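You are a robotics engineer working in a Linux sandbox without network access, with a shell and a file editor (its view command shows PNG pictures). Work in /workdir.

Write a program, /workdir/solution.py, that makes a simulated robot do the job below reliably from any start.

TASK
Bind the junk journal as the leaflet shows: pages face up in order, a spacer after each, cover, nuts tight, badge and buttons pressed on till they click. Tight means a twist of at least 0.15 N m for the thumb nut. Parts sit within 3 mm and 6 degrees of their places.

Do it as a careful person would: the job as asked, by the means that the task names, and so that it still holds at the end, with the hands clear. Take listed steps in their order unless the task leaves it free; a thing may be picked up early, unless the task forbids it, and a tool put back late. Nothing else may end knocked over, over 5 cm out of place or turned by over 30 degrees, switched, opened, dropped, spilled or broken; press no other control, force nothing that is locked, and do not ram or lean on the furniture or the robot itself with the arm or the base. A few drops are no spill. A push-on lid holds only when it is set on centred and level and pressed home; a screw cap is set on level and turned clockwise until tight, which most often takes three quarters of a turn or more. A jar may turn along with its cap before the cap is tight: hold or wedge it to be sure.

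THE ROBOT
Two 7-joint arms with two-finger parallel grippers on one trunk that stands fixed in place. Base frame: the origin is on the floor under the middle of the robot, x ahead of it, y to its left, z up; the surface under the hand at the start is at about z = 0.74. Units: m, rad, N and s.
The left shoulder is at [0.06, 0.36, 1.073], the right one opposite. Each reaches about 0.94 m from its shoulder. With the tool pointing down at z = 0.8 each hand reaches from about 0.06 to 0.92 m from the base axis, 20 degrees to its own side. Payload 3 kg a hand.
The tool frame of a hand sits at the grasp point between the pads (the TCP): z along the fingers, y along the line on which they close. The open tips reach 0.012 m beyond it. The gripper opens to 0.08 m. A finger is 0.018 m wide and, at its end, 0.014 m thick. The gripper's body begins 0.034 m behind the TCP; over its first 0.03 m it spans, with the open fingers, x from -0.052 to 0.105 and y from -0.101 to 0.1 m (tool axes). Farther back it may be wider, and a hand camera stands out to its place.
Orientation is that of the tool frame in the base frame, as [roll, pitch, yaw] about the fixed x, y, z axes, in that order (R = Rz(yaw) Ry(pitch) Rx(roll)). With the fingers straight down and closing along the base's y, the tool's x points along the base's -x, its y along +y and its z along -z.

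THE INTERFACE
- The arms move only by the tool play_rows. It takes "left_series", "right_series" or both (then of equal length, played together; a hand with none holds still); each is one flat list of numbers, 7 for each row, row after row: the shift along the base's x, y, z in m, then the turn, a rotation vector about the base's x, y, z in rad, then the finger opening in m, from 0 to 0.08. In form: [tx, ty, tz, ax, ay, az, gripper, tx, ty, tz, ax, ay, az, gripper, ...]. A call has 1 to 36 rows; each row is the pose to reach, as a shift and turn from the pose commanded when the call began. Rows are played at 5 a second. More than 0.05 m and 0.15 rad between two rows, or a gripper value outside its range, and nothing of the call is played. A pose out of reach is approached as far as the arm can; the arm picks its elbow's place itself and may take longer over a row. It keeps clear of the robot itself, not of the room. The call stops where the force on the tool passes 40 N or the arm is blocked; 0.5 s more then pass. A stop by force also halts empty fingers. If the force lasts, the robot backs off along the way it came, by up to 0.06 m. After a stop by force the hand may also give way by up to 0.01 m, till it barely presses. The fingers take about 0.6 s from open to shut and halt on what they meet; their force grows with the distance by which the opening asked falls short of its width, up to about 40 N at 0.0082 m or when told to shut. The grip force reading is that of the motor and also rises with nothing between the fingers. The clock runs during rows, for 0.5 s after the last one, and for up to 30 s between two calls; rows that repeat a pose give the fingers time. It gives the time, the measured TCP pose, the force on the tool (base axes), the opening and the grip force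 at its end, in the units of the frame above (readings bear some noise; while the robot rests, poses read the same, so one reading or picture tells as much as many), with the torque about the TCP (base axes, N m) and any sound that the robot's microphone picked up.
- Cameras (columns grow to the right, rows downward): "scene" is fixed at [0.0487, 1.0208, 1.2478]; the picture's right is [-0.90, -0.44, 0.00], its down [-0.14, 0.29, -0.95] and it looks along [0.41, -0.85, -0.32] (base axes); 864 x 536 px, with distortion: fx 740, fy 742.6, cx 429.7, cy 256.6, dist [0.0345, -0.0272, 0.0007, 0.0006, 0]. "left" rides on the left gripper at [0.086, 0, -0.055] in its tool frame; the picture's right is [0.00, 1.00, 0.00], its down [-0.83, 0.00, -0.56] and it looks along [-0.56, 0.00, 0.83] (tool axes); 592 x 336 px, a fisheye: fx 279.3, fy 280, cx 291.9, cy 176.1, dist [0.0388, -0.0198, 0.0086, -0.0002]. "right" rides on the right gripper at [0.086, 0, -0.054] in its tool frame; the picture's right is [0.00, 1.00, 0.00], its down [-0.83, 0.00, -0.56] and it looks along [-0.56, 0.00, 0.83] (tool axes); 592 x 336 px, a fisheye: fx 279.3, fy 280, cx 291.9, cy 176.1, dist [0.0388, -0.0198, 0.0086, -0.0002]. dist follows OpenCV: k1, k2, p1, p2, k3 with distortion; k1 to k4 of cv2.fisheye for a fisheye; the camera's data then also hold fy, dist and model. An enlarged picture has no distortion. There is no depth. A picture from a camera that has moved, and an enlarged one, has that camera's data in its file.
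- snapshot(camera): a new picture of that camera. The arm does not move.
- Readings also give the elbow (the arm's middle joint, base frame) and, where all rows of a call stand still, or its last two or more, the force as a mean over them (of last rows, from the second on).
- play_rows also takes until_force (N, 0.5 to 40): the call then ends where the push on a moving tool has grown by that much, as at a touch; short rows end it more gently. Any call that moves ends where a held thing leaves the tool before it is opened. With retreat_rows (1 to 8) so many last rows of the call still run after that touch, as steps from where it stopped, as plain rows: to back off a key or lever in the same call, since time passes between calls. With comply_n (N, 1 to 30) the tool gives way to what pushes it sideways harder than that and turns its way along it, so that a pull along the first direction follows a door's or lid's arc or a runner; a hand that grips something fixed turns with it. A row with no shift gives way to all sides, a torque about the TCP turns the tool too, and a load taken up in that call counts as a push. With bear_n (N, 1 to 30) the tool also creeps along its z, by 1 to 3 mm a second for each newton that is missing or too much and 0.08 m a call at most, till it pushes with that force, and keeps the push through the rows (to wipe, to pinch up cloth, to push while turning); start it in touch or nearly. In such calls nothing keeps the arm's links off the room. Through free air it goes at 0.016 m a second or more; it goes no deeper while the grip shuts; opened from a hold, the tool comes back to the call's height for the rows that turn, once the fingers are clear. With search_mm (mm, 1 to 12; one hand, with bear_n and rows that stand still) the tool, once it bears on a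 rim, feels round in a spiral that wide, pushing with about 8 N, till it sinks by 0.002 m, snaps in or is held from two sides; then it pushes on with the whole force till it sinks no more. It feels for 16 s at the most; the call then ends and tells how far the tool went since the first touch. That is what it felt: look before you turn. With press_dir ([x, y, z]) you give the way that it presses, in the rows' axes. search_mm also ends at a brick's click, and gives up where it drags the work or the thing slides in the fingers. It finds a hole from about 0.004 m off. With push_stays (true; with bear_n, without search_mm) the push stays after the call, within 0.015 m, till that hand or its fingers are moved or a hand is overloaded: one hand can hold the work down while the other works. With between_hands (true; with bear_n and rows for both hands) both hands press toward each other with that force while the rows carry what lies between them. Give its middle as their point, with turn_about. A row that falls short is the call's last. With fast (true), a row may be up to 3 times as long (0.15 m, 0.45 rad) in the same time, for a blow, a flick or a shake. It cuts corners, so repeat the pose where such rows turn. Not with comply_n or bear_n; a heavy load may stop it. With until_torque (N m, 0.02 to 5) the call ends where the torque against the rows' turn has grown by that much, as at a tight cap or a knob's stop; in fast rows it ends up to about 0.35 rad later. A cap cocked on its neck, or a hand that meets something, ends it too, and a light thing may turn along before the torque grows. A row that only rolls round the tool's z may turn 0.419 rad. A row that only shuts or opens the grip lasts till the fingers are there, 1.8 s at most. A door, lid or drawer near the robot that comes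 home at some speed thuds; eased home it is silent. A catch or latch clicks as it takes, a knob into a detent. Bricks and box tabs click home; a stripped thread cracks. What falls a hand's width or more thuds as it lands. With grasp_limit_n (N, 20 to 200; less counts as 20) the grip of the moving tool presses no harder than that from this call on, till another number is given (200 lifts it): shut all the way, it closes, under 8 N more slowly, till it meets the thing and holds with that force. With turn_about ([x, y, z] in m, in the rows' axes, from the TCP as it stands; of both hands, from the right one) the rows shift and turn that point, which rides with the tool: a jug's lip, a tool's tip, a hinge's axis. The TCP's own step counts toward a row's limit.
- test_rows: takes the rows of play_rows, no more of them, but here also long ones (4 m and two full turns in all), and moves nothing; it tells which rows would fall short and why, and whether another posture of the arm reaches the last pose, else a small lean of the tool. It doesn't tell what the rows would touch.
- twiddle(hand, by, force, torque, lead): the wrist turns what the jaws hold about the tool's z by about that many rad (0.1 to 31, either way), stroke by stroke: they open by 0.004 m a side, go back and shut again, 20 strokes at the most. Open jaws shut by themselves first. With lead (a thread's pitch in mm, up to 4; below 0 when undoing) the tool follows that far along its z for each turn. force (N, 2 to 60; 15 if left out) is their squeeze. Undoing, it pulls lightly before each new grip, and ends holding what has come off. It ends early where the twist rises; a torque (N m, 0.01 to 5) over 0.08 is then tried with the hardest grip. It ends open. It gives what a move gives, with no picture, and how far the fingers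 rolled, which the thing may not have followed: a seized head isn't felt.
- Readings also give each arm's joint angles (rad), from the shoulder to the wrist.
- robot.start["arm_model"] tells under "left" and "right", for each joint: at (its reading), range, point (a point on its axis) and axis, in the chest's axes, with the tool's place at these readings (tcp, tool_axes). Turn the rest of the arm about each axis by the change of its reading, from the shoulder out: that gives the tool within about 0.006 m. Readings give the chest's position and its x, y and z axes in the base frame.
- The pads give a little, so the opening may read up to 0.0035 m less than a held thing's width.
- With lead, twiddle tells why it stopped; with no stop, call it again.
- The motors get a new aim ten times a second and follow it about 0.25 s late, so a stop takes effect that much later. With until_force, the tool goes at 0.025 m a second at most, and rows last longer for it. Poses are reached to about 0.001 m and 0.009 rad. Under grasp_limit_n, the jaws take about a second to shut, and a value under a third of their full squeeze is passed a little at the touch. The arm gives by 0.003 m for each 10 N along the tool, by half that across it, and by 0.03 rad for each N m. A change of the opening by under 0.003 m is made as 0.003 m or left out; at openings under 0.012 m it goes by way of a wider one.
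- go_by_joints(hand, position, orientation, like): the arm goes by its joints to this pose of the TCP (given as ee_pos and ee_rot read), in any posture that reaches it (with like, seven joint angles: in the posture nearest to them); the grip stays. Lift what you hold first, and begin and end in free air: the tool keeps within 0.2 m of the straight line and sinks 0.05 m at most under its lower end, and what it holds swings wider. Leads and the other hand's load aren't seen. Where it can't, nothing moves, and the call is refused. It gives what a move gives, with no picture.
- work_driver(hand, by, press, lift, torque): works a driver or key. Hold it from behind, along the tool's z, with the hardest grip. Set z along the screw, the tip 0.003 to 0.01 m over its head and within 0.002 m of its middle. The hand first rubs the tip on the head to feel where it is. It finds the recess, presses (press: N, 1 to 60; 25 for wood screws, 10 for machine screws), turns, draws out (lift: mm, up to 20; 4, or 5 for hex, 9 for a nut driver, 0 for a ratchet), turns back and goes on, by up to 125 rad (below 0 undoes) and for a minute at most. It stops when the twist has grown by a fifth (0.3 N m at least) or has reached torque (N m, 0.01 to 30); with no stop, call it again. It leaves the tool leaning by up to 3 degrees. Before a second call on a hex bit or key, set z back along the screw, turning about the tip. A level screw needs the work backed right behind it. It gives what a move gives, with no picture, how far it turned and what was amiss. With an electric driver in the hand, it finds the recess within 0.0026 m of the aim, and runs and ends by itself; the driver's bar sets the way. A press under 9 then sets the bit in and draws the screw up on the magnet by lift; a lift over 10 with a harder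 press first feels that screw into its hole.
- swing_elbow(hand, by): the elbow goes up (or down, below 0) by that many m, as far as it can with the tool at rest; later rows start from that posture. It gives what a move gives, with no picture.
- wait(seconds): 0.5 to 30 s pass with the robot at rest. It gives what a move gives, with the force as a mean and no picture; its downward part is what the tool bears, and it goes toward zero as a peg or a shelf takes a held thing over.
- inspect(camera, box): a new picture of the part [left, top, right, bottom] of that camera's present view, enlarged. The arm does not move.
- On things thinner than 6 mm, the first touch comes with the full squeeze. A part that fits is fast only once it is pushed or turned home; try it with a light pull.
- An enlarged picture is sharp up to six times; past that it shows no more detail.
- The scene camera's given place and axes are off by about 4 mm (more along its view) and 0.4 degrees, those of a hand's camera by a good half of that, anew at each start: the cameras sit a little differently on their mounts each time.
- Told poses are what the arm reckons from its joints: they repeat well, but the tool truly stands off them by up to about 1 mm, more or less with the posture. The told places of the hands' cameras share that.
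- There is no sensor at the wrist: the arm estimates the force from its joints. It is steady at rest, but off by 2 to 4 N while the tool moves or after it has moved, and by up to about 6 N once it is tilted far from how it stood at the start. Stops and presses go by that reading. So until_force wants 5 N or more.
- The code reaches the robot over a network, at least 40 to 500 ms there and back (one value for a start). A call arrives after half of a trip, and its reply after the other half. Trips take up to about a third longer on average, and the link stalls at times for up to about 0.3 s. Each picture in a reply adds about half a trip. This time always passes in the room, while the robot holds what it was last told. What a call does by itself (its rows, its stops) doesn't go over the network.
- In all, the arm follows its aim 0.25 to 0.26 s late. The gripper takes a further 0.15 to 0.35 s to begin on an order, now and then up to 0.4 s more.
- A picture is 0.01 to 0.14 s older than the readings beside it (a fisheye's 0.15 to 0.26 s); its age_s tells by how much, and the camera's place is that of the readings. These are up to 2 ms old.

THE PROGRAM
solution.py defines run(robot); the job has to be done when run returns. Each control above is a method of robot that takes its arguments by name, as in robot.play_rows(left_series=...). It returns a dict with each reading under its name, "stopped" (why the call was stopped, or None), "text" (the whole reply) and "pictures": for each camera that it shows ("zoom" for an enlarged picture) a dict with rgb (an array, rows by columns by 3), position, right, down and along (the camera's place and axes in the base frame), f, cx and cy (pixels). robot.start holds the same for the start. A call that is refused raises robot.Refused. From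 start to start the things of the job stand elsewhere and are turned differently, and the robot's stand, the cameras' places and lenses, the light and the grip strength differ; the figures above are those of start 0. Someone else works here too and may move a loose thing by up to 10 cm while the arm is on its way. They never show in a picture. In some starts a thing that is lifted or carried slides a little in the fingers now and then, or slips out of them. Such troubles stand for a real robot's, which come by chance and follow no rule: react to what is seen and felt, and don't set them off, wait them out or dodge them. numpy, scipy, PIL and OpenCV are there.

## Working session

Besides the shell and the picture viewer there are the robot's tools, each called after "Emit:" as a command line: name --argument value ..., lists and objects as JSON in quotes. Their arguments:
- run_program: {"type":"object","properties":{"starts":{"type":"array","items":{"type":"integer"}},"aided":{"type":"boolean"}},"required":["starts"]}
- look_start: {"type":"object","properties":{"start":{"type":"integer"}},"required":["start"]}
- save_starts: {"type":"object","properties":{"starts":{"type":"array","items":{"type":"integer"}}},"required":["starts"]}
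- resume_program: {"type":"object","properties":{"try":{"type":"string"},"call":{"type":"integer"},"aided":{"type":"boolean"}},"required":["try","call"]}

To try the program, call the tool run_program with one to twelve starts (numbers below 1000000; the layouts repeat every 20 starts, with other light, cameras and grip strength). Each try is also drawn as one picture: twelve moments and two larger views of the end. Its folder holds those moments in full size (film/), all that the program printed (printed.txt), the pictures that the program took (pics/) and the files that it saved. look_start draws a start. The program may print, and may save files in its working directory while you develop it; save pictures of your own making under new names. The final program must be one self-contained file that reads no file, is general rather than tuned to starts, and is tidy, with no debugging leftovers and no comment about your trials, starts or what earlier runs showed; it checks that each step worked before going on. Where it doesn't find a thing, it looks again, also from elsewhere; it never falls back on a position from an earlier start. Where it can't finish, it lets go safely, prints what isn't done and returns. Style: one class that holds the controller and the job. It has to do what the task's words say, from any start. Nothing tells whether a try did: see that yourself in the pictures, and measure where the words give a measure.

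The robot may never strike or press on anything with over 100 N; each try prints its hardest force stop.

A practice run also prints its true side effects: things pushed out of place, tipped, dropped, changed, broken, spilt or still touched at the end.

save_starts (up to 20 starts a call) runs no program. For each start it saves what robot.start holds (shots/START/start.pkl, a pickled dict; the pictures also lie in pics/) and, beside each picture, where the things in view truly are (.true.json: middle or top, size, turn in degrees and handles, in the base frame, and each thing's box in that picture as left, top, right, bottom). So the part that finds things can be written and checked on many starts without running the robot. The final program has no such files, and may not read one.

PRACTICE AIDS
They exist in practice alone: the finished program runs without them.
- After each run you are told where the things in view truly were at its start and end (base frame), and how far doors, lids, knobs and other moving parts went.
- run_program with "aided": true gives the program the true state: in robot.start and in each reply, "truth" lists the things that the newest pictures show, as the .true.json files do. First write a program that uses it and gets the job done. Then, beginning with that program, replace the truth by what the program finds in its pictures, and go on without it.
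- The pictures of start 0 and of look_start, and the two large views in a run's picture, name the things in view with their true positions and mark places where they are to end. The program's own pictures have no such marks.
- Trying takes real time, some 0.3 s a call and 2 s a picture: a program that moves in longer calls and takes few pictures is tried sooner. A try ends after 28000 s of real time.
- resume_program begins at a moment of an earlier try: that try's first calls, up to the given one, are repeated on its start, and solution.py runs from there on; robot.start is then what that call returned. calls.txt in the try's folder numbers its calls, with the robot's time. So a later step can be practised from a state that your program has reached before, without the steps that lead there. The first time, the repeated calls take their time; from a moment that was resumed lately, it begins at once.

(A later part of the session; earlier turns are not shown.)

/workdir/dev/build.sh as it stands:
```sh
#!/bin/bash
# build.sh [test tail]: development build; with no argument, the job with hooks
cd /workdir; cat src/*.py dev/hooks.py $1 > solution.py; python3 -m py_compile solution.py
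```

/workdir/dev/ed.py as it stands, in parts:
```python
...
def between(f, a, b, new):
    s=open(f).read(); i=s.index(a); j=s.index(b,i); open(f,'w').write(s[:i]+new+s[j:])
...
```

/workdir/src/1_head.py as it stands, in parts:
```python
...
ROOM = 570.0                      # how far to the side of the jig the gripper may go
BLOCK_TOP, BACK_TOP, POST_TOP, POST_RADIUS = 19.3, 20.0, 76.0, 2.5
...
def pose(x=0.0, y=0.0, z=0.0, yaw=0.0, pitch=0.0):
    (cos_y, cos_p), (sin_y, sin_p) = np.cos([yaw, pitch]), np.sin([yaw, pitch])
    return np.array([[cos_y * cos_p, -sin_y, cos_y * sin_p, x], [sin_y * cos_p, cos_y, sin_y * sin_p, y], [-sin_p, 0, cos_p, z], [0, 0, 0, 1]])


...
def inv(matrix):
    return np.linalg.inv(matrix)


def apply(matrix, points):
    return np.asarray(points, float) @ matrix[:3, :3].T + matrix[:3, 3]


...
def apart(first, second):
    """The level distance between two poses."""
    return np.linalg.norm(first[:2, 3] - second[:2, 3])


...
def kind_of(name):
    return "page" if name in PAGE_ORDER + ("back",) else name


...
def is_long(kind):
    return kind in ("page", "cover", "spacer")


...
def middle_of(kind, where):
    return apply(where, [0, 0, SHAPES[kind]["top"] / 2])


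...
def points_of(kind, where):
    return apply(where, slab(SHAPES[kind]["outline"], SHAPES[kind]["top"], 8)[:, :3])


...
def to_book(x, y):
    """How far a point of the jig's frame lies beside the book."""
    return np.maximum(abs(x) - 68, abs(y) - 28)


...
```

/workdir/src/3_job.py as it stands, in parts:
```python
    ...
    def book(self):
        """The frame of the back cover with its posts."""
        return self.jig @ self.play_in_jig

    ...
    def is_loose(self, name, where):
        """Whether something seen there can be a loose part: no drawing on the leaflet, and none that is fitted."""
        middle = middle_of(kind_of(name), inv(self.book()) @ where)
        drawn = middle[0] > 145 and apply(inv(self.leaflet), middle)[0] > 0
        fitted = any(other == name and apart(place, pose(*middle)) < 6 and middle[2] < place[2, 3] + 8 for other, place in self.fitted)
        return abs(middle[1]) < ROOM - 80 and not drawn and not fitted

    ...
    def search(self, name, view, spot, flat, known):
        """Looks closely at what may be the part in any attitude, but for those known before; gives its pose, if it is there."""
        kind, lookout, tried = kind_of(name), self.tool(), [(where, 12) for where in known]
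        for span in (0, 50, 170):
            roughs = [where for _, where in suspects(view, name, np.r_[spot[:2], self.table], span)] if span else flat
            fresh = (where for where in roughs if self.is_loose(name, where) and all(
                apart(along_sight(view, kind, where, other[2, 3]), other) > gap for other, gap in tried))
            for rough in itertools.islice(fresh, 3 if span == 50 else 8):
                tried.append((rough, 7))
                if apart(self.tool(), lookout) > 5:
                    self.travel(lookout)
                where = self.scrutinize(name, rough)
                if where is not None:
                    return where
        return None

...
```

```bash
cd /workdir && sed -n 290,560p src/3_job.py; cat dev/hooks.py dev/dropper.py dev/t_drop.py
```

```text
        self.hand, self.held = OTHER[giver], None
        self.set_fingers(self.grip_width + 11)
        self.swing_to(pose(z=30) @ goal @ pose(z=-110), SIDEWAYS)
        self.move(goal @ pose(z=-50))
        self.settle(goal @ pose(z=-14))
        left = self.lower(goal, force=6)
        self.note("  touch", left, np.array(self.reading[giver + "_ee_pos"]) * 1000 - (part @ inv(held))[:3, 3], self.reading["stopped"])
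        self.set_fingers(0.0)
        self.note("  width", left, self.width(), six_of(inv(goal) @ self.tool()), self.reading["stopped"])
        if abs(self.width() - self.grip_width) < 2:
            held, self.hand = inv(self.tool()) @ part, giver
        self.set_fingers(self.grip_width + 12)
        self.move(self.tool() @ pose(z=-40), pose(z=30) @ self.tool() @ pose(z=-110), pace=12.0)
        self.swing_to(self.parking())
        self.hand, self.held, self.opening = OTHER[self.hand], held, 0.0
        self.use(self.hand)
        self.swing_to(spot @ DOWN)

    def take(self, name, view, where, grip):
        """Goes to a part and grips it; tells whether it is held, or None if it wasn't there any more."""
        self.opening = grip.width + 8
        above = before(grip.tool, 45)
        self.travel(above)
        if np.linalg.norm(six_of(inv(above) @ self.tool()) * [1, 1, 1, 50, 50, 50]) > 6:
            return False
        if name not in self.upset:
            pinned = self.pin_down(name, view, where)
            if pinned is None:
                return None
            grip = grip._replace(tool=pinned @ inv(where) @ grip.tool, part=pinned @ inv(where) @ grip.part)
        if self.close_on(kind_of(name), grip):
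            return True
        self.move(above, pace=15.0)
        return False

    def fetch(self, name, place):
        """Takes a part so that it can be fitted, first laying it out anew if need be; False if it has dropped into place."""
        kind, blocked, mistaken, dragged, bench = kind_of(name), [], [], [], None
        for _ in range(20):
            view, where = self.find(name, mistaken)
            middle = middle_of(kind, where)
            if is_long(kind) and np.linalg.norm(middle - middle_of(kind, self.book() @ place)) < 3 and where[2, 2] > 0.998:
                return False
            self.expect(name, middle)
            if self.hand_for(middle) != self.hand:
                continue
            blocked_here = [grip for grip in blocked if apart(grip.part, where) < 10]
            grip = self.choose_grip(name, view, where, blocked_here) if len(blocked_here) < 4 else None
            if grip is None and name not in self.upset:
                mistaken += [where, where]
            elif grip is None:
                dragged.append(self.drag(name, view, where, dragged))
                blocked = []
            if grip is None:
                continue
            backward = is_backward(inv(grip.tool) @ grip.part)
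            if bench is None and (name in self.upset or not grip.ready):
                bench = self.free_place(kind, list(SIDE) if backward else [self.hand])
            taken = self.take(name, view, where, grip)
            if taken is None:
                mistaken.append(where)
            elif not taken:
                blocked.append(grip)
                if to_book(*apply(inv(self.jig), middle)[:2]) > 40:
                    self.hints[name].append(self.hints[name].pop(0))
            else:
                self.hints[name].pop(0)
                self.resting_place = levelled(self.tool() @ self.held) if bench is None else bench
                self.lift(15, pace=5.0)
                if grip.ready:
                    return True
                if backward:
                    self.hand_over(name)
                self.put_down(name)
                blocked, bench = [], None
        raise Unfinished("the %s could not be picked up" % name)

    def measure_hold(self, kind):
        """Where the part sits in the fingers now; None if the picture doesn't tell."""
        view = self.close_up_of(kind, self.tool() @ self.held, margin=6 if is_long(kind) else 10)
        guess = view["tool"] @ self.held
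        where, share = fit([view], kind, guess, slack_of(kind) if is_long(kind) else slack_of(kind, 2.0, 0.1, 0.03))
        if share < 0.92:
            guesses = [guess @ pose(z=drop, pitch=pitch) for drop in (0, 2, -2, -4) for pitch in np.radians(sorted(range(-18, 19, 3), key=abs))]
            other = locate(view, kind, guesses, 10, slack_of(kind) if is_long(kind) else slack_of(kind, 2.0, 1.0, 0.03))
            if clearness(view, kind, other[0]) > clearness(view, kind, where) + 0.04:
                where, share = other
        self.note("held", six_of(DOWN @ inv(view["tool"]) @ where) * [1, 1, 1, 57.3, 57.3, 57.3], share, clearness(view, kind, where))
        return inv(view["tool"]) @ where if share > 0.7 else None

    def line_up(self, name, hover):
        """Brings the part in the hand to a pose, going by how it sits in the fingers; puts it down if that is askew."""
        kind = kind_of(name)
        if apart(self.tool() @ self.held, hover) > 10 or lean_of(self.tool() @ self.held) > 0.05:
            self.carry(kind, at_height(hover, self.table + POST_TOP + 14) @ inv(self.held))
        for look in range(3):
            last, held = self.held, self.measure_hold(kind)
            self.held = last if held is None else held
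            if held is None or lean_of(held) > 0.15 or abs(held[0, 3]) > (16 if is_long(kind) else 6):
                self.put_down(name)
                return False
            change = np.linalg.norm(six_of(inv(last) @ held) * [1, 1, 1, 40, 40, 40])
            if look and change < 0.5 and np.linalg.norm((self.tool() @ held - hover)[:3, 3]) < 0.6:
                break
            self.settle(hover @ inv(held))
        return True

    # ------------------------------------------------------------ fitting parts

    def is_seen(self, name, place):
        """Looks at the book from above, notes where its posts stand, and tells whether the part lies at its place."""
        kind = kind_of(name)
        self.move(at_height(self.tool(), max(self.tool()[2, 3], self.table + POST_TOP + 18)), pace=20.0, rest=0)
        self.opening = 80.0
        self.travel(self.jig @ OVERLOOK)
        if is_long(kind):
            view = self.close_up(apply(self.book(), [(x, y, z) for x, y in box(0, 0, 74, 34) for z in (place[2, 3], POST_TOP)]))
            posts, share = fit([view], "posts", self.book(), (0.5, 0.5, 1e-3, 1e-5, 1e-5, 0.005), reach=1.0)
            self.note("posts", six_of(inv(self.jig) @ posts), share)
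            if share > 0.7:
                self.play_in_jig = levelled(inv(self.jig) @ posts)
        else:
            view = self.close_up_of(kind, self.book() @ place)
        where, share = fit([view], kind, self.book() @ place, (0.3, 0.3, 0.2, 0.002, 0.002, 0.004), reach=0.8)
        error = six_of(inv(self.book() @ place) @ where)
        self.note("seen?", name, error * [1, 1, 1, 57.3, 57.3, 57.3], share, clearness(view, kind, where))
        return share > 0.65 and np.linalg.norm(error[:3]) < 2 and (kind != "page" or has_colour(view, name, where))

    def is_felt(self, name, place):
        """Presses lightly on the spine where the part should be, and tells whether it has the right height."""
        kind = kind_of(name)
        if apart(self.tool(), self.book()) > 25:
            self.travel(self.jig @ OVERLOOK)
        rise = self.feel(self.book() @ pose(place[0, 3], SPINE + (2 if is_long(kind) else -7), place[2, 3] + SHAPES[kind]["top"] - 0.5))
        return abs(rise) < (2.5 if kind == "spacer" else 1.4)

    def is_fitted(self, name, place):
        return (name != "spacer" and self.is_seen(name, place)) or self.is_felt(name, place)

    def set_on_posts(self, name, place, least_tips):
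        """Lowers the part in the hand over the posts, as far as it goes with the fingertips least_tips over its place."""
        for _ in range(4):
            seat = self.book() @ place
            if not self.line_up(name, at_height(seat, self.table + POST_TOP + 5)):
                return False
            goal = seat @ inv(self.held)
            self.lower(at_height(goal, max(goal[2, 3] + 0.3, seat[2, 3] + least_tips + TIP)), force=8 if is_long(kind_of(name)) else 6)
            height = (self.tool() @ self.held)[2, 3] - self.table
            self.note("  down at", height, place[2, 3])
            if height < POST_TOP - 3.5:
                return True
            self.lift(7, pace=4.0)
        self.put_down(name)
        return False

    def thread(self, name, place):
        """Slides the page, spacer or cover in the hand down the posts; the fingers stay over the ornament below."""
        if not self.set_on_posts(name, place, 6.0 if name == "spacer" else 0.3):
            return False
        self.release()
        if not self.is_fitted(name, place):
            raise Slipped
        return True

    def turn_nut(self, place, by, twist):
        """Turns the nut on its post; tells whether it met the twist."""
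        # The fingertips pass over the button's stud.
        self.settle(pose(*(self.book() @ place)[:3, 3], yaw_of(self.tool() @ DOWN)) @ pose(z=7.0 + TIP) @ DOWN)
        self.reading = self.robot.twiddle(hand=self.hand, by=by, force=40, torque=twist, lead=0.8 * np.sign(by))
        self.opening = self.width()
        self.note("  twiddle", twist, six_of(inv(self.book() @ place) @ self.tool() @ DOWN), self.reading["text"].split("fingers rolled")[-1].replace("\n", " ")[:90])
        return "twist" in str(self.reading["stopped"]) or "too hard" in str(self.reading["stopped"])

    def screw_on(self, name, place):
        """Sets the nut in the hand on its post and turns it until it is tight."""
        twist = min(TWIST, TWIST_PER_GRIP * self.reading[self.hand + "_finger_force"])
        if not self.set_on_posts(name, place, 0.0):
            return False
        self.held = None
        self.set_fingers(34.0)
        stops = 0
        for _ in range(12):
            stops += self.turn_nut(place, 3.0 if stops else 10.0, twist)
            if stops == 2:
                break
        self.release()
        if not stops:
            raise Slipped
        if stops < 2 or not self.is_fitted(name, place):
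            raise Unfinished("the nut did not come down tight")
        return True

    def press_on(self, name, place):
        """Presses the badge or button in the hand onto its stud until it clicks."""
        for attempt in range(4):
            seat = self.book() @ place
            if not self.line_up(name, pose(z=11) @ seat):
                return False
            self.heard = ""
            self.lower(seat @ inv(self.held), force=6)
            self.note("  down at", six_of(inv(seat) @ self.tool() @ self.held))
            for force in (12, 21, 30):
                if "snap" not in self.heard:
                    self.play([self.tool()] * 8, bear_n=force, **({"search_mm": 3} if attempt % 2 else {}))
                    self.note("  pressed", force, six_of(inv(seat) @ self.tool() @ self.held), self.heard)
            if "snap" in self.heard:
                self.release()
                return True
            self.lift(8, pace=4.0)
        self.put_down(name)
        return False

    def add(self, name, place, method):
        """Fetches a part and fits it by the method. One that gets away may have dropped into place; else it is sought."""
        for _ in range(8):
            self.note("=====", name)
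            try:
                if not self.fetch(name, place) or method(name, place):
                    return
            except Slipped:
                self.note("SLIPPED", six_of(inv(self.jig) @ self.tool() @ DOWN), self.reading["stopped"])
                lost_at = self.tool()
                self.release()
                if is_long(kind_of(name)) and apart(lost_at, self.book() @ place) < 10 and self.is_seen(name, place):
                    return
                self.upset.add(name)
                self.expect(name, lost_at[:3, 3])
        raise Unfinished("the %s could not be fitted" % name)

    def steps(self):
        """The parts in the leaflet's order: name, place on the book, method."""
        height = BACK_TOP
        for name in [name for page in PAGE_ORDER for name in (page, "spacer")] + ["cover"]:
            yield name, pose(0, SPINE if name == "spacer" else 0, height), self.thread
            height += SHAPES[kind_of(name)]["top"]
        for x, y in POSTS:
            yield "nut", pose(x, y, height), self.screw_on
        yield "badge", pose(*BADGE_STUD, height), self.press_on
        for x, y in BUTTON_STUDS:
            # Turned so, the fingers pass between the nut and the badge.
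            yield "button", pose(x, y, height, -0.87 * np.sign(x)), self.press_on

    def bind(self):
        steps = list(self.steps())
        try:
            self.find_jig()
            for hand in ("right", "left"):
                self.calibrate(hand)
            self.find_leaflet()
            for name, place, method in steps:
                self.add(name, place, method)
                self.fitted.append((name, place))
            print("The journal is bound.")
        except (Unfinished, self.robot.Refused) as trouble:
            names = [step[0] for step in steps[len(self.fitted):]]
            print("Stopped: %s. Not fitted: %s." % (trouble, ", ".join(names)))
            with contextlib.suppress(Slipped):
                if self.held is not None:
                    self.put_down(names[0])
            self.held = None
        self.park()


def run(robot):
    Binder(robot).bind()

# ======== development hooks
import pickle as _pk, time as _time
np.set_printoptions(precision=2, suppress=True, linewidth=200)
_LOG = open('log.txt', 'w'); _VIEWS = []
def _note(self, *a):
    print('[%.0f v%d]' % (self.reading['t'], len(_VIEWS) - 1), *[round(float(x), 2) if isinstance(x, (float, np.floating)) else x for x in a], file=_LOG, flush=True)
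Binder.note = _note
def p6(T): return np.r_[T[:3, 3], np.degrees(Rotation.from_matrix(T[:3, :3]).as_euler('xyz'))]
_vo = Binder.view_of
def _view_of(self, picture):
    v = _vo(self, picture); hand = self.hand
    if picture is not self.lenses[hand]:
        v['n'] = len(_VIEWS); _VIEWS.append(1)
        _pk.dump({**{k: x for k, x in v.items() if k != 'image'}, 'jpg': cv2.imencode('.webp', picture['rgb'], [cv2.IMWRITE_WEBP_QUALITY, 98])[1], 'hand': hand, 'table': self.table, 'jig': self.jig, 'fitted': list(self.fitted)}, open('v%03d.pkl' % v['n'], 'wb'))
    return v
Binder.view_of = _view_of
_fit = fit; _FITS = open('fits.pkl', 'wb')
def fit(views, kind, guess, slack, *a, **k):
    w, s = _fit(views, kind, guess, slack, *a, **k)
    _pk.dump(([v['n'] for v in views], kind, guess, slack, w, s), _FITS); _FITS.flush()
    return w, s
_play = Binder.play
def _play2(self, tools, **o):
    hand = self.hand
    try: return _play(self, tools, **o)
    finally:
        r = self.reading; stop = r['stopped']
        if 'out of reach' in r['text']: self.note('  SHORT', [l for l in r['text'].split('\n') if 'out of reach' in l][0][:200], p6(self.tool() @ DOWN))
        if (stop and 'changed by as much' not in stop) or r.get('heard'): self.note('  PLAY', hand, o, p6(inv(self.jig if self.jig is not None else np.eye(4)) @ self.tool() @ DOWN), 'F', r[hand + '_ft_force'], 'w', self.width(), str(stop)[:200], r.get('heard'))
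Binder.play = _play2

# ======== emulated slips
import random as _rnd
NAMES = {'nut': 'thumb nut', 'button': 'bone button', 'badge': 'mask badge', 'spacer': 'spacer strip', 'cover': 'front cover'}
class Dropper:
    def __init__(self, robot, binder): self.robot, self.b, self.rows, self.truth = robot, binder, None, []
    def __getattr__(self, k): return getattr(self.robot, k)
    def inspect(self, **o):
        r = self.robot.inspect(**o); self.truth = r.get('truth', []); return r
    def test_rows(self, **o):
        r = self.robot.test_rows(**o)
        if 'short' in r['text']: self.b.note('   test_rows', r['text'][:220])
        return r
    def play_rows(self, **o):
        key = self.b.hand + '_series'; s = list(o[key]); n = len(s) // 7
        if self.b.held is None or 'until_force' in o or 'bear_n' in o:
            if self.b.held is not None: self.rows = None
            return self.robot.play_rows(**o)
        if self.rows is None or self.rows >= n:
            if self.rows is not None: self.rows -= n
            return self.robot.play_rows(**o)
        k = self.rows; self.rows = None; s = (s + s[-7:] * 4)[:7 * (k + 3)]
        for i in range(k, k + 3): s[7 * i + 6] = min(0.08, self.b.width() / 1000 + 0.006)
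        self.robot.play_rows(**{key: s})
        return self.robot.play_rows(**{key: [0.0] * 21})
_REC = open('recs.pkl', 'wb')
def _nearest(b, name, point):
    mine = [t for t in b.robot.truth if t['name'] == NAMES.get(name, name + ' page')]
    known = [np.array(p) for n, pl in b.fitted if n == name for p in [(b.book() @ pl)[:3, 3]]]
    mine = [t for t in mine if all(np.linalg.norm(np.array(t['centre']) * 1000 - k - [0, 0, 3]) > 4 for k in known)]
    return sorted(mine, key=lambda t: np.hypot(*(np.array(t['centre'][:2]) * 1000 - point[:2])))
def _tell(b, t): return 'at', apply(inv(b.jig), np.array(t['centre']) * 1000).round(1), 'tilt', t['tilt'], 'yaw', t['yaw']
_scr = Binder.scrutinize
def _scr2(self, name, rough):
    n0 = len(_VIEWS); w = _scr(self, name, rough); mine = _nearest(self, name, rough[:3, 3])
    if mine and (w is not None or np.hypot(*(np.array(mine[0]['centre'][:2]) * 1000 - rough[:2, 3])) < 20):
        self.note('    TRUE', *_tell(self, mine[0]), 'REJECTED' if w is None else ('err', (middle_of(kind_of(name), w) - np.array(mine[0]['centre']) * 1000).round(1), round(np.degrees(np.arccos(w[2, 2])))))
    _pk.dump(('scr', name, n0, len(_VIEWS) - 1, rough, w, self.robot.truth), _REC); _REC.flush()
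    return w
Binder.scrutinize = _scr2
_sea = Binder.search
def _sea2(self, name, view, spot, flat, known):
    mine = [t for t in _nearest(self, name, spot) if all(np.hypot(*(np.array(t['centre'][:2]) * 1000 - k[:2, 3])) > 12 for k in known)]
    self.note('SEARCH', name, apply(inv(self.jig), spot).round(), *(_tell(self, mine[0]) if mine else ['none']))
    _pk.dump(('sea', name, view['n'], spot, known, self.robot.truth), _REC); _REC.flush()
    self.searches += 1
    if self.searches > self.most_searches: raise Unfinished('too many searches')
    return _sea(self, name, view, spot, flat, known)
Binder.search = _sea2; Binder.searches = 0; Binder.most_searches = 1000
def exercise(robot, plan):
    b = Binder(robot); D = b.robot = Dropper(robot, b); _rnd.seed(float(robot.start['right_ee_pos'][0]))
    b.find_jig()
    for hand in ('right', 'left'): b.calibrate(hand)
    b.find_leaflet(); top = BACK_TOP
    for name, drops in plan:
        kind = kind_of(name); left = [drops]; b.hints = {k: v for k, v in b.hints.items()}
        place = pose(0, SPINE if name == 'spacer' else 0, top)
        def method(name, place):
            if b.searches: b.note('RECOVERED', name)
            b.searches = 0; b.most_searches = 7
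            if left[0]: left[0] -= 1; D.rows = _rnd.randint(1, 9)
            if is_long(kind): return b.thread(name, place)
            if not b.line_up(name, b.book() @ pose(0, -9, POST_TOP + 5)): return False
            b.put_down(name); return True
        try:
            b.searches = 0; b.add(name, place, method)
            if is_long(kind): b.fitted.append((name, place)); top += SHAPES[kind]['top']
        except Unfinished as e:
            b.note('GAVE UP', repr(e))
            if b.held is not None: b.release()
    b.park()
def run(robot):
    exercise(robot, [('blue', 1), ('spacer', 2), ('red', 1), ('spacer', 2), ('yellow', 1), ('nut', 1), ('badge', 2), ('button', 2)])
```

```bash
cd /workdir && cat dev/t_sus.py dev/t_off.py dev/lib.py dev/ed.py; ls runs | tr '\n' ' '; ls runs/*/recs.pkl runs/*/*/recs.pkl 2>/dev/null | tr '\n' ' '
```

```text
exec(open('/workdir/dev/t_off.py').read().split("if __name__")[0])
NAMES = {'nut': 'thumb nut', 'button': 'bone button', 'badge': 'mask badge', 'spacer': 'spacer strip', 'cover': 'front cover'}
def cases(runs, names=None):
    for run in runs:
        last=None
        for r in recs(run):
            if r[0]!='sea' or (names and r[1] not in names): continue
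            _,name,n,spot,known,truth=r
            v=loadv(run,n); b=binder(v)
            mine=[t for t in truth if t['name']==NAMES.get(name,name+' page')]
            mine=[t for t in mine if all(np.hypot(*(np.array(t['centre'][:2])*1000-k[:2,3]))>12 for k in known) and b.is_loose(name,posed(kind_of(name),np.array(t['centre'])*1000,np.eye(4)))]
            mine=sorted(mine,key=lambda t:np.hypot(*(np.array(t['centre'][:2])*1000-spot[:2])))
            if not mine: continue
            c=np.array(mine[0]['centre'])*1000
            if abs(c[:2]-spot[:2]).max()>160 or (last is not None and np.linalg.norm(last-c)<2): continue
            last=c
            yield run,name,v,b,spot,c,mine[0]
if __name__=='__main__':
  for run,name,v,b,spot,c,t in cases(sys.argv[2:], sys.argv[1].split(',')):
    if t['tilt']<3 and name!='spacer': continue
    kind=kind_of(name); out=[]; t0=time.time()
    for span in (50,170):
        S=[(e,w) for e,w in suspects(v,name,np.r_[spot[:2],b.table],span) if b.is_loose(name,w)]
        kept=[]
        for e,w in S:
            if all(apart(along_sight(v,kind,w,o[2,3]),o)>7 for _,o in kept): kept.append((e,w))
        eye=v['camera'][:3,3]
        def off(w): m=middle_of(kind,w); return np.linalg.norm((eye+(m-eye)*(eye[2]-c[2])/(eye[2]-m[2])-c)[:2])
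        hit=[(i,round(e)) for i,(e,w) in enumerate(kept) if off(w)<6]
        out.append((hit[:1],len(kept),[round(e) for e,w in kept[:3]]))
    print(run,v['n'],name,apply(inv(b.jig),c).round(),t['tilt'],t['yaw'],out,round(time.time()-t0))
exec(open('/workdir/dev/lib.py').read())
import time
def recs(run):
    f=open(f'/workdir/runs/{run}/recs.pkl','rb')
    while True:
        try: yield pickle.load(f)
        except EOFError: return
class R:
    def test_rows(s,**o): return {'text':'ok'}
def binder(v):
    b=Binder.__new__(Binder); b.robot=R(); b.hand=v['hand']; b.jig=v['jig']; b.table=v['table']; b.play_in_jig=np.eye(4); b.leaflet=pose(x=190); b.fitted=v['fitted']; b.opening=80; b.upset=set()
    b.reading={b.hand+'_ee_pos':v['tool'][:3,3]/1000, b.hand+'_ee_rot':Rotation.from_matrix(v['tool'][:3,:3]).as_euler('xyz')}; b.note=lambda *a: print(*a); return b
if __name__=='__main__':
  for run in ('020_start400','020_start406'):
    for r in recs(run):
        if r[0]=='scr' and r[5] is not None and r[2] in (182,118,123,19,54,222):
            v=loadv(run,r[2]-1); b=binder(v); name=r[1]; w=settled(kind_of(name),r[5],b.table); t=time.time(); print(run,r[2],name,p6(inv(b.jig)@w))
            g=b.choose_grip(name,v,w,[]); print(time.time()-t)
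            if g: u,c=unloading(kind_of(name),inv(g.tool)@g.part,g.width); print('unload',p6(u@DOWN),p6(u@inv(g.tool)@g.part),c)
            b.travel=b.lift=lambda *a: None; b.lower=lambda *a,**k: 0; b.drag(name,v,w)
import sys, glob, pickle
exec(''.join(open(f).read() for f in sorted(glob.glob('/workdir/src/*.py'))))
np.set_printoptions(precision=2, suppress=True, linewidth=200)
def p6(T): return np.r_[T[:3, 3], np.degrees(Rotation.from_matrix(T[:3, :3]).as_euler('xyz'))]
def loadv(run, n):
    v = pickle.load(open(f'/workdir/runs/{run}/v{n:03d}.pkl', 'rb')); v['rgb'] = cv2.imdecode(v['jpg'], 1); v['n'] = n
    v['image'] = cv2.GaussianBlur(v['rgb'].astype(np.float32), (0, 0), 0.7); return v
def fits(run):
    f = open(f'/workdir/runs/{run}/fits.pkl', 'rb'); out = []
    while True:
        try: out.append(pickle.load(f))
        except EOFError: return out
def draw(v, items=(), label=''):
    im = v['rgb'].copy()
    for kind, where in items:
        t = trace(v, kind, where, 0.25)
        if t is None: continue
        e, w = edge_errors(v, where, t)
        for u, a, b in zip(project(v, apply(inv(v['camera']) @ where, t[0])), e, w):
            cv2.circle(im, tuple((u * 8).round().astype(int)), 7, (0, 255, 255) if abs(a) < 0.3 and b > 0 else (255, 0, 255), -1, cv2.LINE_AA, 3)
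    im = np.ascontiguousarray(im[::-1, ::-1]); cv2.putText(im, f"{v['n']} {label}", (3, 16), 0, 0.55, (0, 255, 255), 1, cv2.LINE_AA)
    return im
def sheet(ims, out='/workdir/dev/v.png', cols=4, scale=0.75):
    H = max(i.shape[0] for i in ims); W = max(i.shape[1] for i in ims); cols = min(cols, len(ims))
    M = np.zeros((H * ((len(ims) + cols - 1) // cols), W * cols, 3), np.uint8)
    for k, i in enumerate(ims): M[H * (k // cols):H * (k // cols) + i.shape[0], W * (k % cols):W * (k % cols) + i.shape[1]] = i
    cv2.imwrite(out, cv2.resize(M, None, fx=scale, fy=scale, interpolation=cv2.INTER_AREA)[..., ::-1])
def sub(f, a, b, n=1):
    s=open(f).read(); assert s.count(a)>=1, (f,a); open(f,'w').write(s.replace(a,b) if n==0 else s.replace(a,b,n))
def between(f, a, b, new):
    s=open(f).read(); i=s.index(a); j=s.index(b,i); open(f,'w').write(s[:i]+new+s[j:])
H,C,J='/workdir/src/1_head.py','/workdir/src/2_ctrl.py','/workdir/src/3_job.py'
002_start3 003_start0 004_start0 005_start0 006_start18 006_start3 006_start5 007_start0 008_start0 009_start0 010_start0 011_start21 011_start29 011_start30 011_start32 011_start35 011_start39 012_start0 013_start0 014_start40 014_start50 015_start40 015_start50 016_start103 016_start105 016_start112 016_start119 017_start18 018_start201 018_start202 018_start204 018_start206 018_start207 018_start208 018_start209 018_start211 018_start213 018_start214 018_start215 018_start218 019_start300 019_start302 019_start306 019_start308 019_start311 019_start315 020_start400 020_start406 021_start406 022_start500 022_start501 022_start502 022_start503 022_start504 022_start505 022_start506 022_start507 022_start508 022_start509 022_start510 022_start511 023_start0 023_start5 023_start501 023_start508 023_start510 023_start511 024_start20 024_start5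 024_start503 024_start508 024_start511 024_start522 runs/020_start400/recs.pkl runs/020_start406/recs.pkl runs/023_start0/recs.pkl runs/023_start5/recs.pkl runs/023_start501/recs.pkl runs/023_start508/recs.pkl runs/023_start510/recs.pkl runs/023_start511/recs.pkl runs/024_start20/recs.pkl runs/024_start5/recs.pkl runs/024_start503/recs.pkl runs/024_start508/recs.pkl runs/024_start511/recs.pkl runs/024_start522/recs.pkl 
```

```bash
cd /workdir && cat > dev/e5.py <<'E'
exec(open('/workdir/dev/ed.py').read())
between(J, '    def is_loose(self', '    def flat_parts', '''    def is_loose(self, name, where):
        """Whether what is seen there can be a loose part: not drawn on the leaflet, not fitted, and neither sunk nor in mid-air."""
        kind, local = kind_of(name), inv(self.book()) @ where
        middle, (x, y, z) = middle_of(kind, local), points_of(kind, local).T
        drawn = middle[0] > 145 and apply(inv(self.leaflet), middle)[0] > 0
        fitted = any(other == name and apart(place, pose(*middle)) < 6 and middle[2] < place[2, 3] + 8 for other, place in self.fitted)
        floor = max([BACK_TOP] + [place[2, 3] for _, place in self.fitted]) if to_book(*middle[:2]) < -2 else 0
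        rests = middle[2] > floor - 8 and z.min() < (POST_TOP + 8 if to_book(x, y).min() < 0 else 32)
        return abs(middle[1]) < ROOM - 80 and not drawn and not fitted and (rests or not is_long(kind))

''')
E
python3 dev/t_sus.py spacer,blue,red,yellow,nut,badge,button 020_start400 020_start406 > /tmp/before.txt 2>&1; cat /tmp/before.txt; python3 dev/e5.py; python3 dev/t_sus.py spacer,blue,red,yellow 020_start400 020_start406
```

```text
020_start400 15 blue [ 20. 122.  27.] 9 -90.0 [([(0, 49)], 25, [49, 14, 9]), ([(0, 49)], 29, [49, 40, 31])] 10
020_start400 25 spacer [-116.  303.    8.] 0 -90.0 [([], 32, [62, 45, 20]), ([(2, 66)], 22, [69, 67, 66])] 5
020_start400 34 spacer [-169.  -11.    3.] 0 -91.0 [([(0, 31)], 25, [31, 12, 4]), ([(2, 31)], 27, [82, 32, 31])] 5
020_start400 47 spacer [-125.  126.   17.] 0 -90.0 [([(1, 43)], 25, [59, 43, 19]), ([(3, 43)], 26, [66, 59, 57])] 5
020_start400 52 spacer [-33.  43.  13.] 90 -74.0 [([(6, 6)], 25, [14, 13, 11]), ([], 27, [54, 34, 25])] 5
020_start400 117 nut [-133.  -88.    6.] 180 -12.0 [([], 25, [14, 14, 13]), ([(1, 28)], 21, [46, 28, 17])] 2
020_start400 122 nut [-173. -120.   11.] 90 -112.0 [([(0, 15)], 19, [15, 14, 7]), ([(0, 14)], 22, [14, 13, 11])] 3
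020_start400 156 badge [ -35. -172.    7.] 7 -101.0 [([(0, 32)], 21, [32, 16, 14]), ([(0, 32)], 5, [32, 7, 6])] 6
020_start400 161 badge [ -35. -142.    7.] 8 -124.0 [([(0, 31)], 3, [31, -2, -12]), ([(0, 21)], 4, [21, 1, -1])] 6
020_start400 181 button [-32. -82.   4.] 180 -76.0 [([(0, 27)], 14, [27, 16, 12]), ([(1, 27)], 13, [47, 27, 20])] 3
020_start400 186 button [-148.  -66.    4.] 180 -35.0 [([(0, 44)], 18, [44, 24, -5]), ([(1, 44)], 14, [47, 44, 23])] 4
020_start400 191 button [-129. -220.    4.] 180 -15.0 [([(0, 25)], 15, [25, 7, 2]), ([(1, 25)], 15, [35, 25, 21])] 2
020_start400 196 button [-152.  -67.    4.] 180 152.0 [([(0, 47)], 21, [47, -2, -2]), ([(0, 47)], 11, [47, 19, 9])] 2
020_start400 201 button [-132. -219.    4.] 180 -169.0 [([(0, 46)], 14, [46, 3, 1]), ([(0, 46)], 14, [46, 45, 21])] 2
020_start400 206 button [-150.  -70.    4.] 180 -30.0 [([(0, 48)], 21, [48, 3, -3]), ([(0, 48)], 8, [48, 25, 8])] 2
020_start400 211 button [-132. -221.    4.] 180 -56.0 [([(0, 44)], 15, [44, 8, 4]), ([(0, 44)], 12, [44, 21, 12])] 2
020_start400 216 button [-164.  -50.    4.] 180 -56.0 [([(0, 27)], 16, [27, -3, -4]), ([(0, 27)], 12, [27, 23, 9])] 2
020_start406 18 spacer [-75. 202.   8.] 5 -90.0 [([], 20, [18, 12, 4]), ([(1, 63)], 22, [70, 63, 63])] 5
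020_start406 53 red [ 27. -92.   8.] 8 -90.0 [([(0, 51)], 40, [51, 28, 27]), ([(1, 51)], 32, [61, 51, 28])] 12
020_start406 84 spacer [-125.  126.   17.] 0 -90.0 [([(1, 36)], 28, [57, 36, 22]), ([(4, 36)], 32, [73, 66, 54])] 5
020_start406 89 spacer [-75. 202.   8.] 5 -90.0 [([(0, 36)], 31, [36, 30, 19]), ([(4, 36)], 18, [62, 56, 47])] 5
020_start406 170 nut [-20. -58.   7.] 13 -26.0 [([(0, 49)], 20, [49, 20, 16]), ([(1, 49)], 19, [51, 49, 45])] 2
020_start406 189 badge [-0. -7. 38.] 10 -91.0 [([(0, 42)], 1, [42]), ([(0, 42)], 17, [42, 22, 18])] 6
020_start406 220 button [ 5. -3. 38.] 16 -95.0 [([(0, 30)], 16, [30, 20, 12]), ([(0, 30)], 14, [30, 22, 12])] 2
020_start400 15 blue [ 20. 122.  27.] 9 -90.0 [([(0, 49)], 21, [49, 9, 7]), ([(0, 49)], 24, [49, 40, 31])] 10
020_start400 25 spacer [-116.  303.    8.] 0 -90.0 [([], 20, [62, 45, 5]), ([(2, 66)], 15, [69, 67, 66])] 5
020_start400 34 spacer [-169.  -11.    3.] 0 -91.0 [([(0, 31)], 20, [31, 8, 4]), ([(1, 31)], 18, [82, 31, 27])] 6
020_start400 47 spacer [-125.  126.   17.] 0 -90.0 [([(1, 43)], 21, [59, 43, 17]), ([(3, 43)], 20, [66, 59, 57])] 6
020_start400 52 spacer [-33.  43.  13.] 90 -74.0 [([(3, 6)], 21, [14, 7, 6]), ([], 21, [54, 25, 17])] 7
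020_start406 18 spacer [-75. 202.   8.] 5 -90.0 [([], 14, [-1, -2, -4]), ([(1, 63)], 13, [70, 63, 63])] 6
020_start406 53 red [ 27. -92.   8.] 8 -90.0 [([(0, 51)], 38, [51, 28, 27]), ([(1, 51)], 32, [61, 51, 28])] 21
020_start406 84 spacer [-125.  126.   17.] 0 -90.0 [([(1, 36)], 21, [57, 36, 22]), ([(4, 36)], 18, [73, 66, 54])] 9
020_start406 89 spacer [-75. 202.   8.] 5 -90.0 [([(0, 36)], 21, [36, 30, 10]), ([(4, 36)], 14, [62, 56, 47])] 10
```

```bash
cd /workdir && sed -i 's/itertools.islice(fresh, 3 if span == 50 else 8)/itertools.islice(fresh, 5 if span == 50 else 8)/' src/3_job.py && cp -r src old/src_025 && dev/build.sh && python3 dev/names.py solution.py; tail -5 solution.py | cut -c1-100
```

```text
unused local corners in slab
unused local step in slab
unused local holes in slab
unused local count in slab
unused local radius in flanks
unused local sight in flanks
unused local across in flanks
unused local yaws in attitudes
unused local sides in attitudes
unused local opening in fingers_at
unused local rays in in_sight
unused local side in in_sight
unused local seen in edge_maps
unused local xx in edge_maps
unused local xy in edge_maps
unused local yy in edge_maps
unused local slopes in edge_maps
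unused local walls in matches
unused local where in turned
unused local where in misfit
unused local kind in share_of
unused local where in share_of
unused local slack in locate
unused local shape in has_colour
unused local middle in sightings
unused local span in sightings
unused local shape in sightings
unused local fine in sightings
unused local where in sightings
unused local middle in suspects
unused local z in suspects
unused local table in examine
unused local rotations in examine
unused local eye in examine
unused local middle in examine
unused local where in triangulate
unused local where in close_up_round
unused local jig in misfit
unused local mistaken in pick_out
unused local turns in pin_down
unused local x in headroom
unused local z in headroom
unused local crowding in free_place
unused local top in drag
unused globals ['_', '_time', 'run']
unknown attrs {'note'} never read {'bind', '__init__'}
    finally:
        r = self.reading; stop = r['stopped']
        if 'out of reach' in r['text']: self.note('  SHORT', [l for l in r['text'].split('\n') if 'o
        if (stop and 'changed by as much' not in stop) or r.get('heard'): self.note('  PLAY', hand, 
Binder.play = _play2
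```

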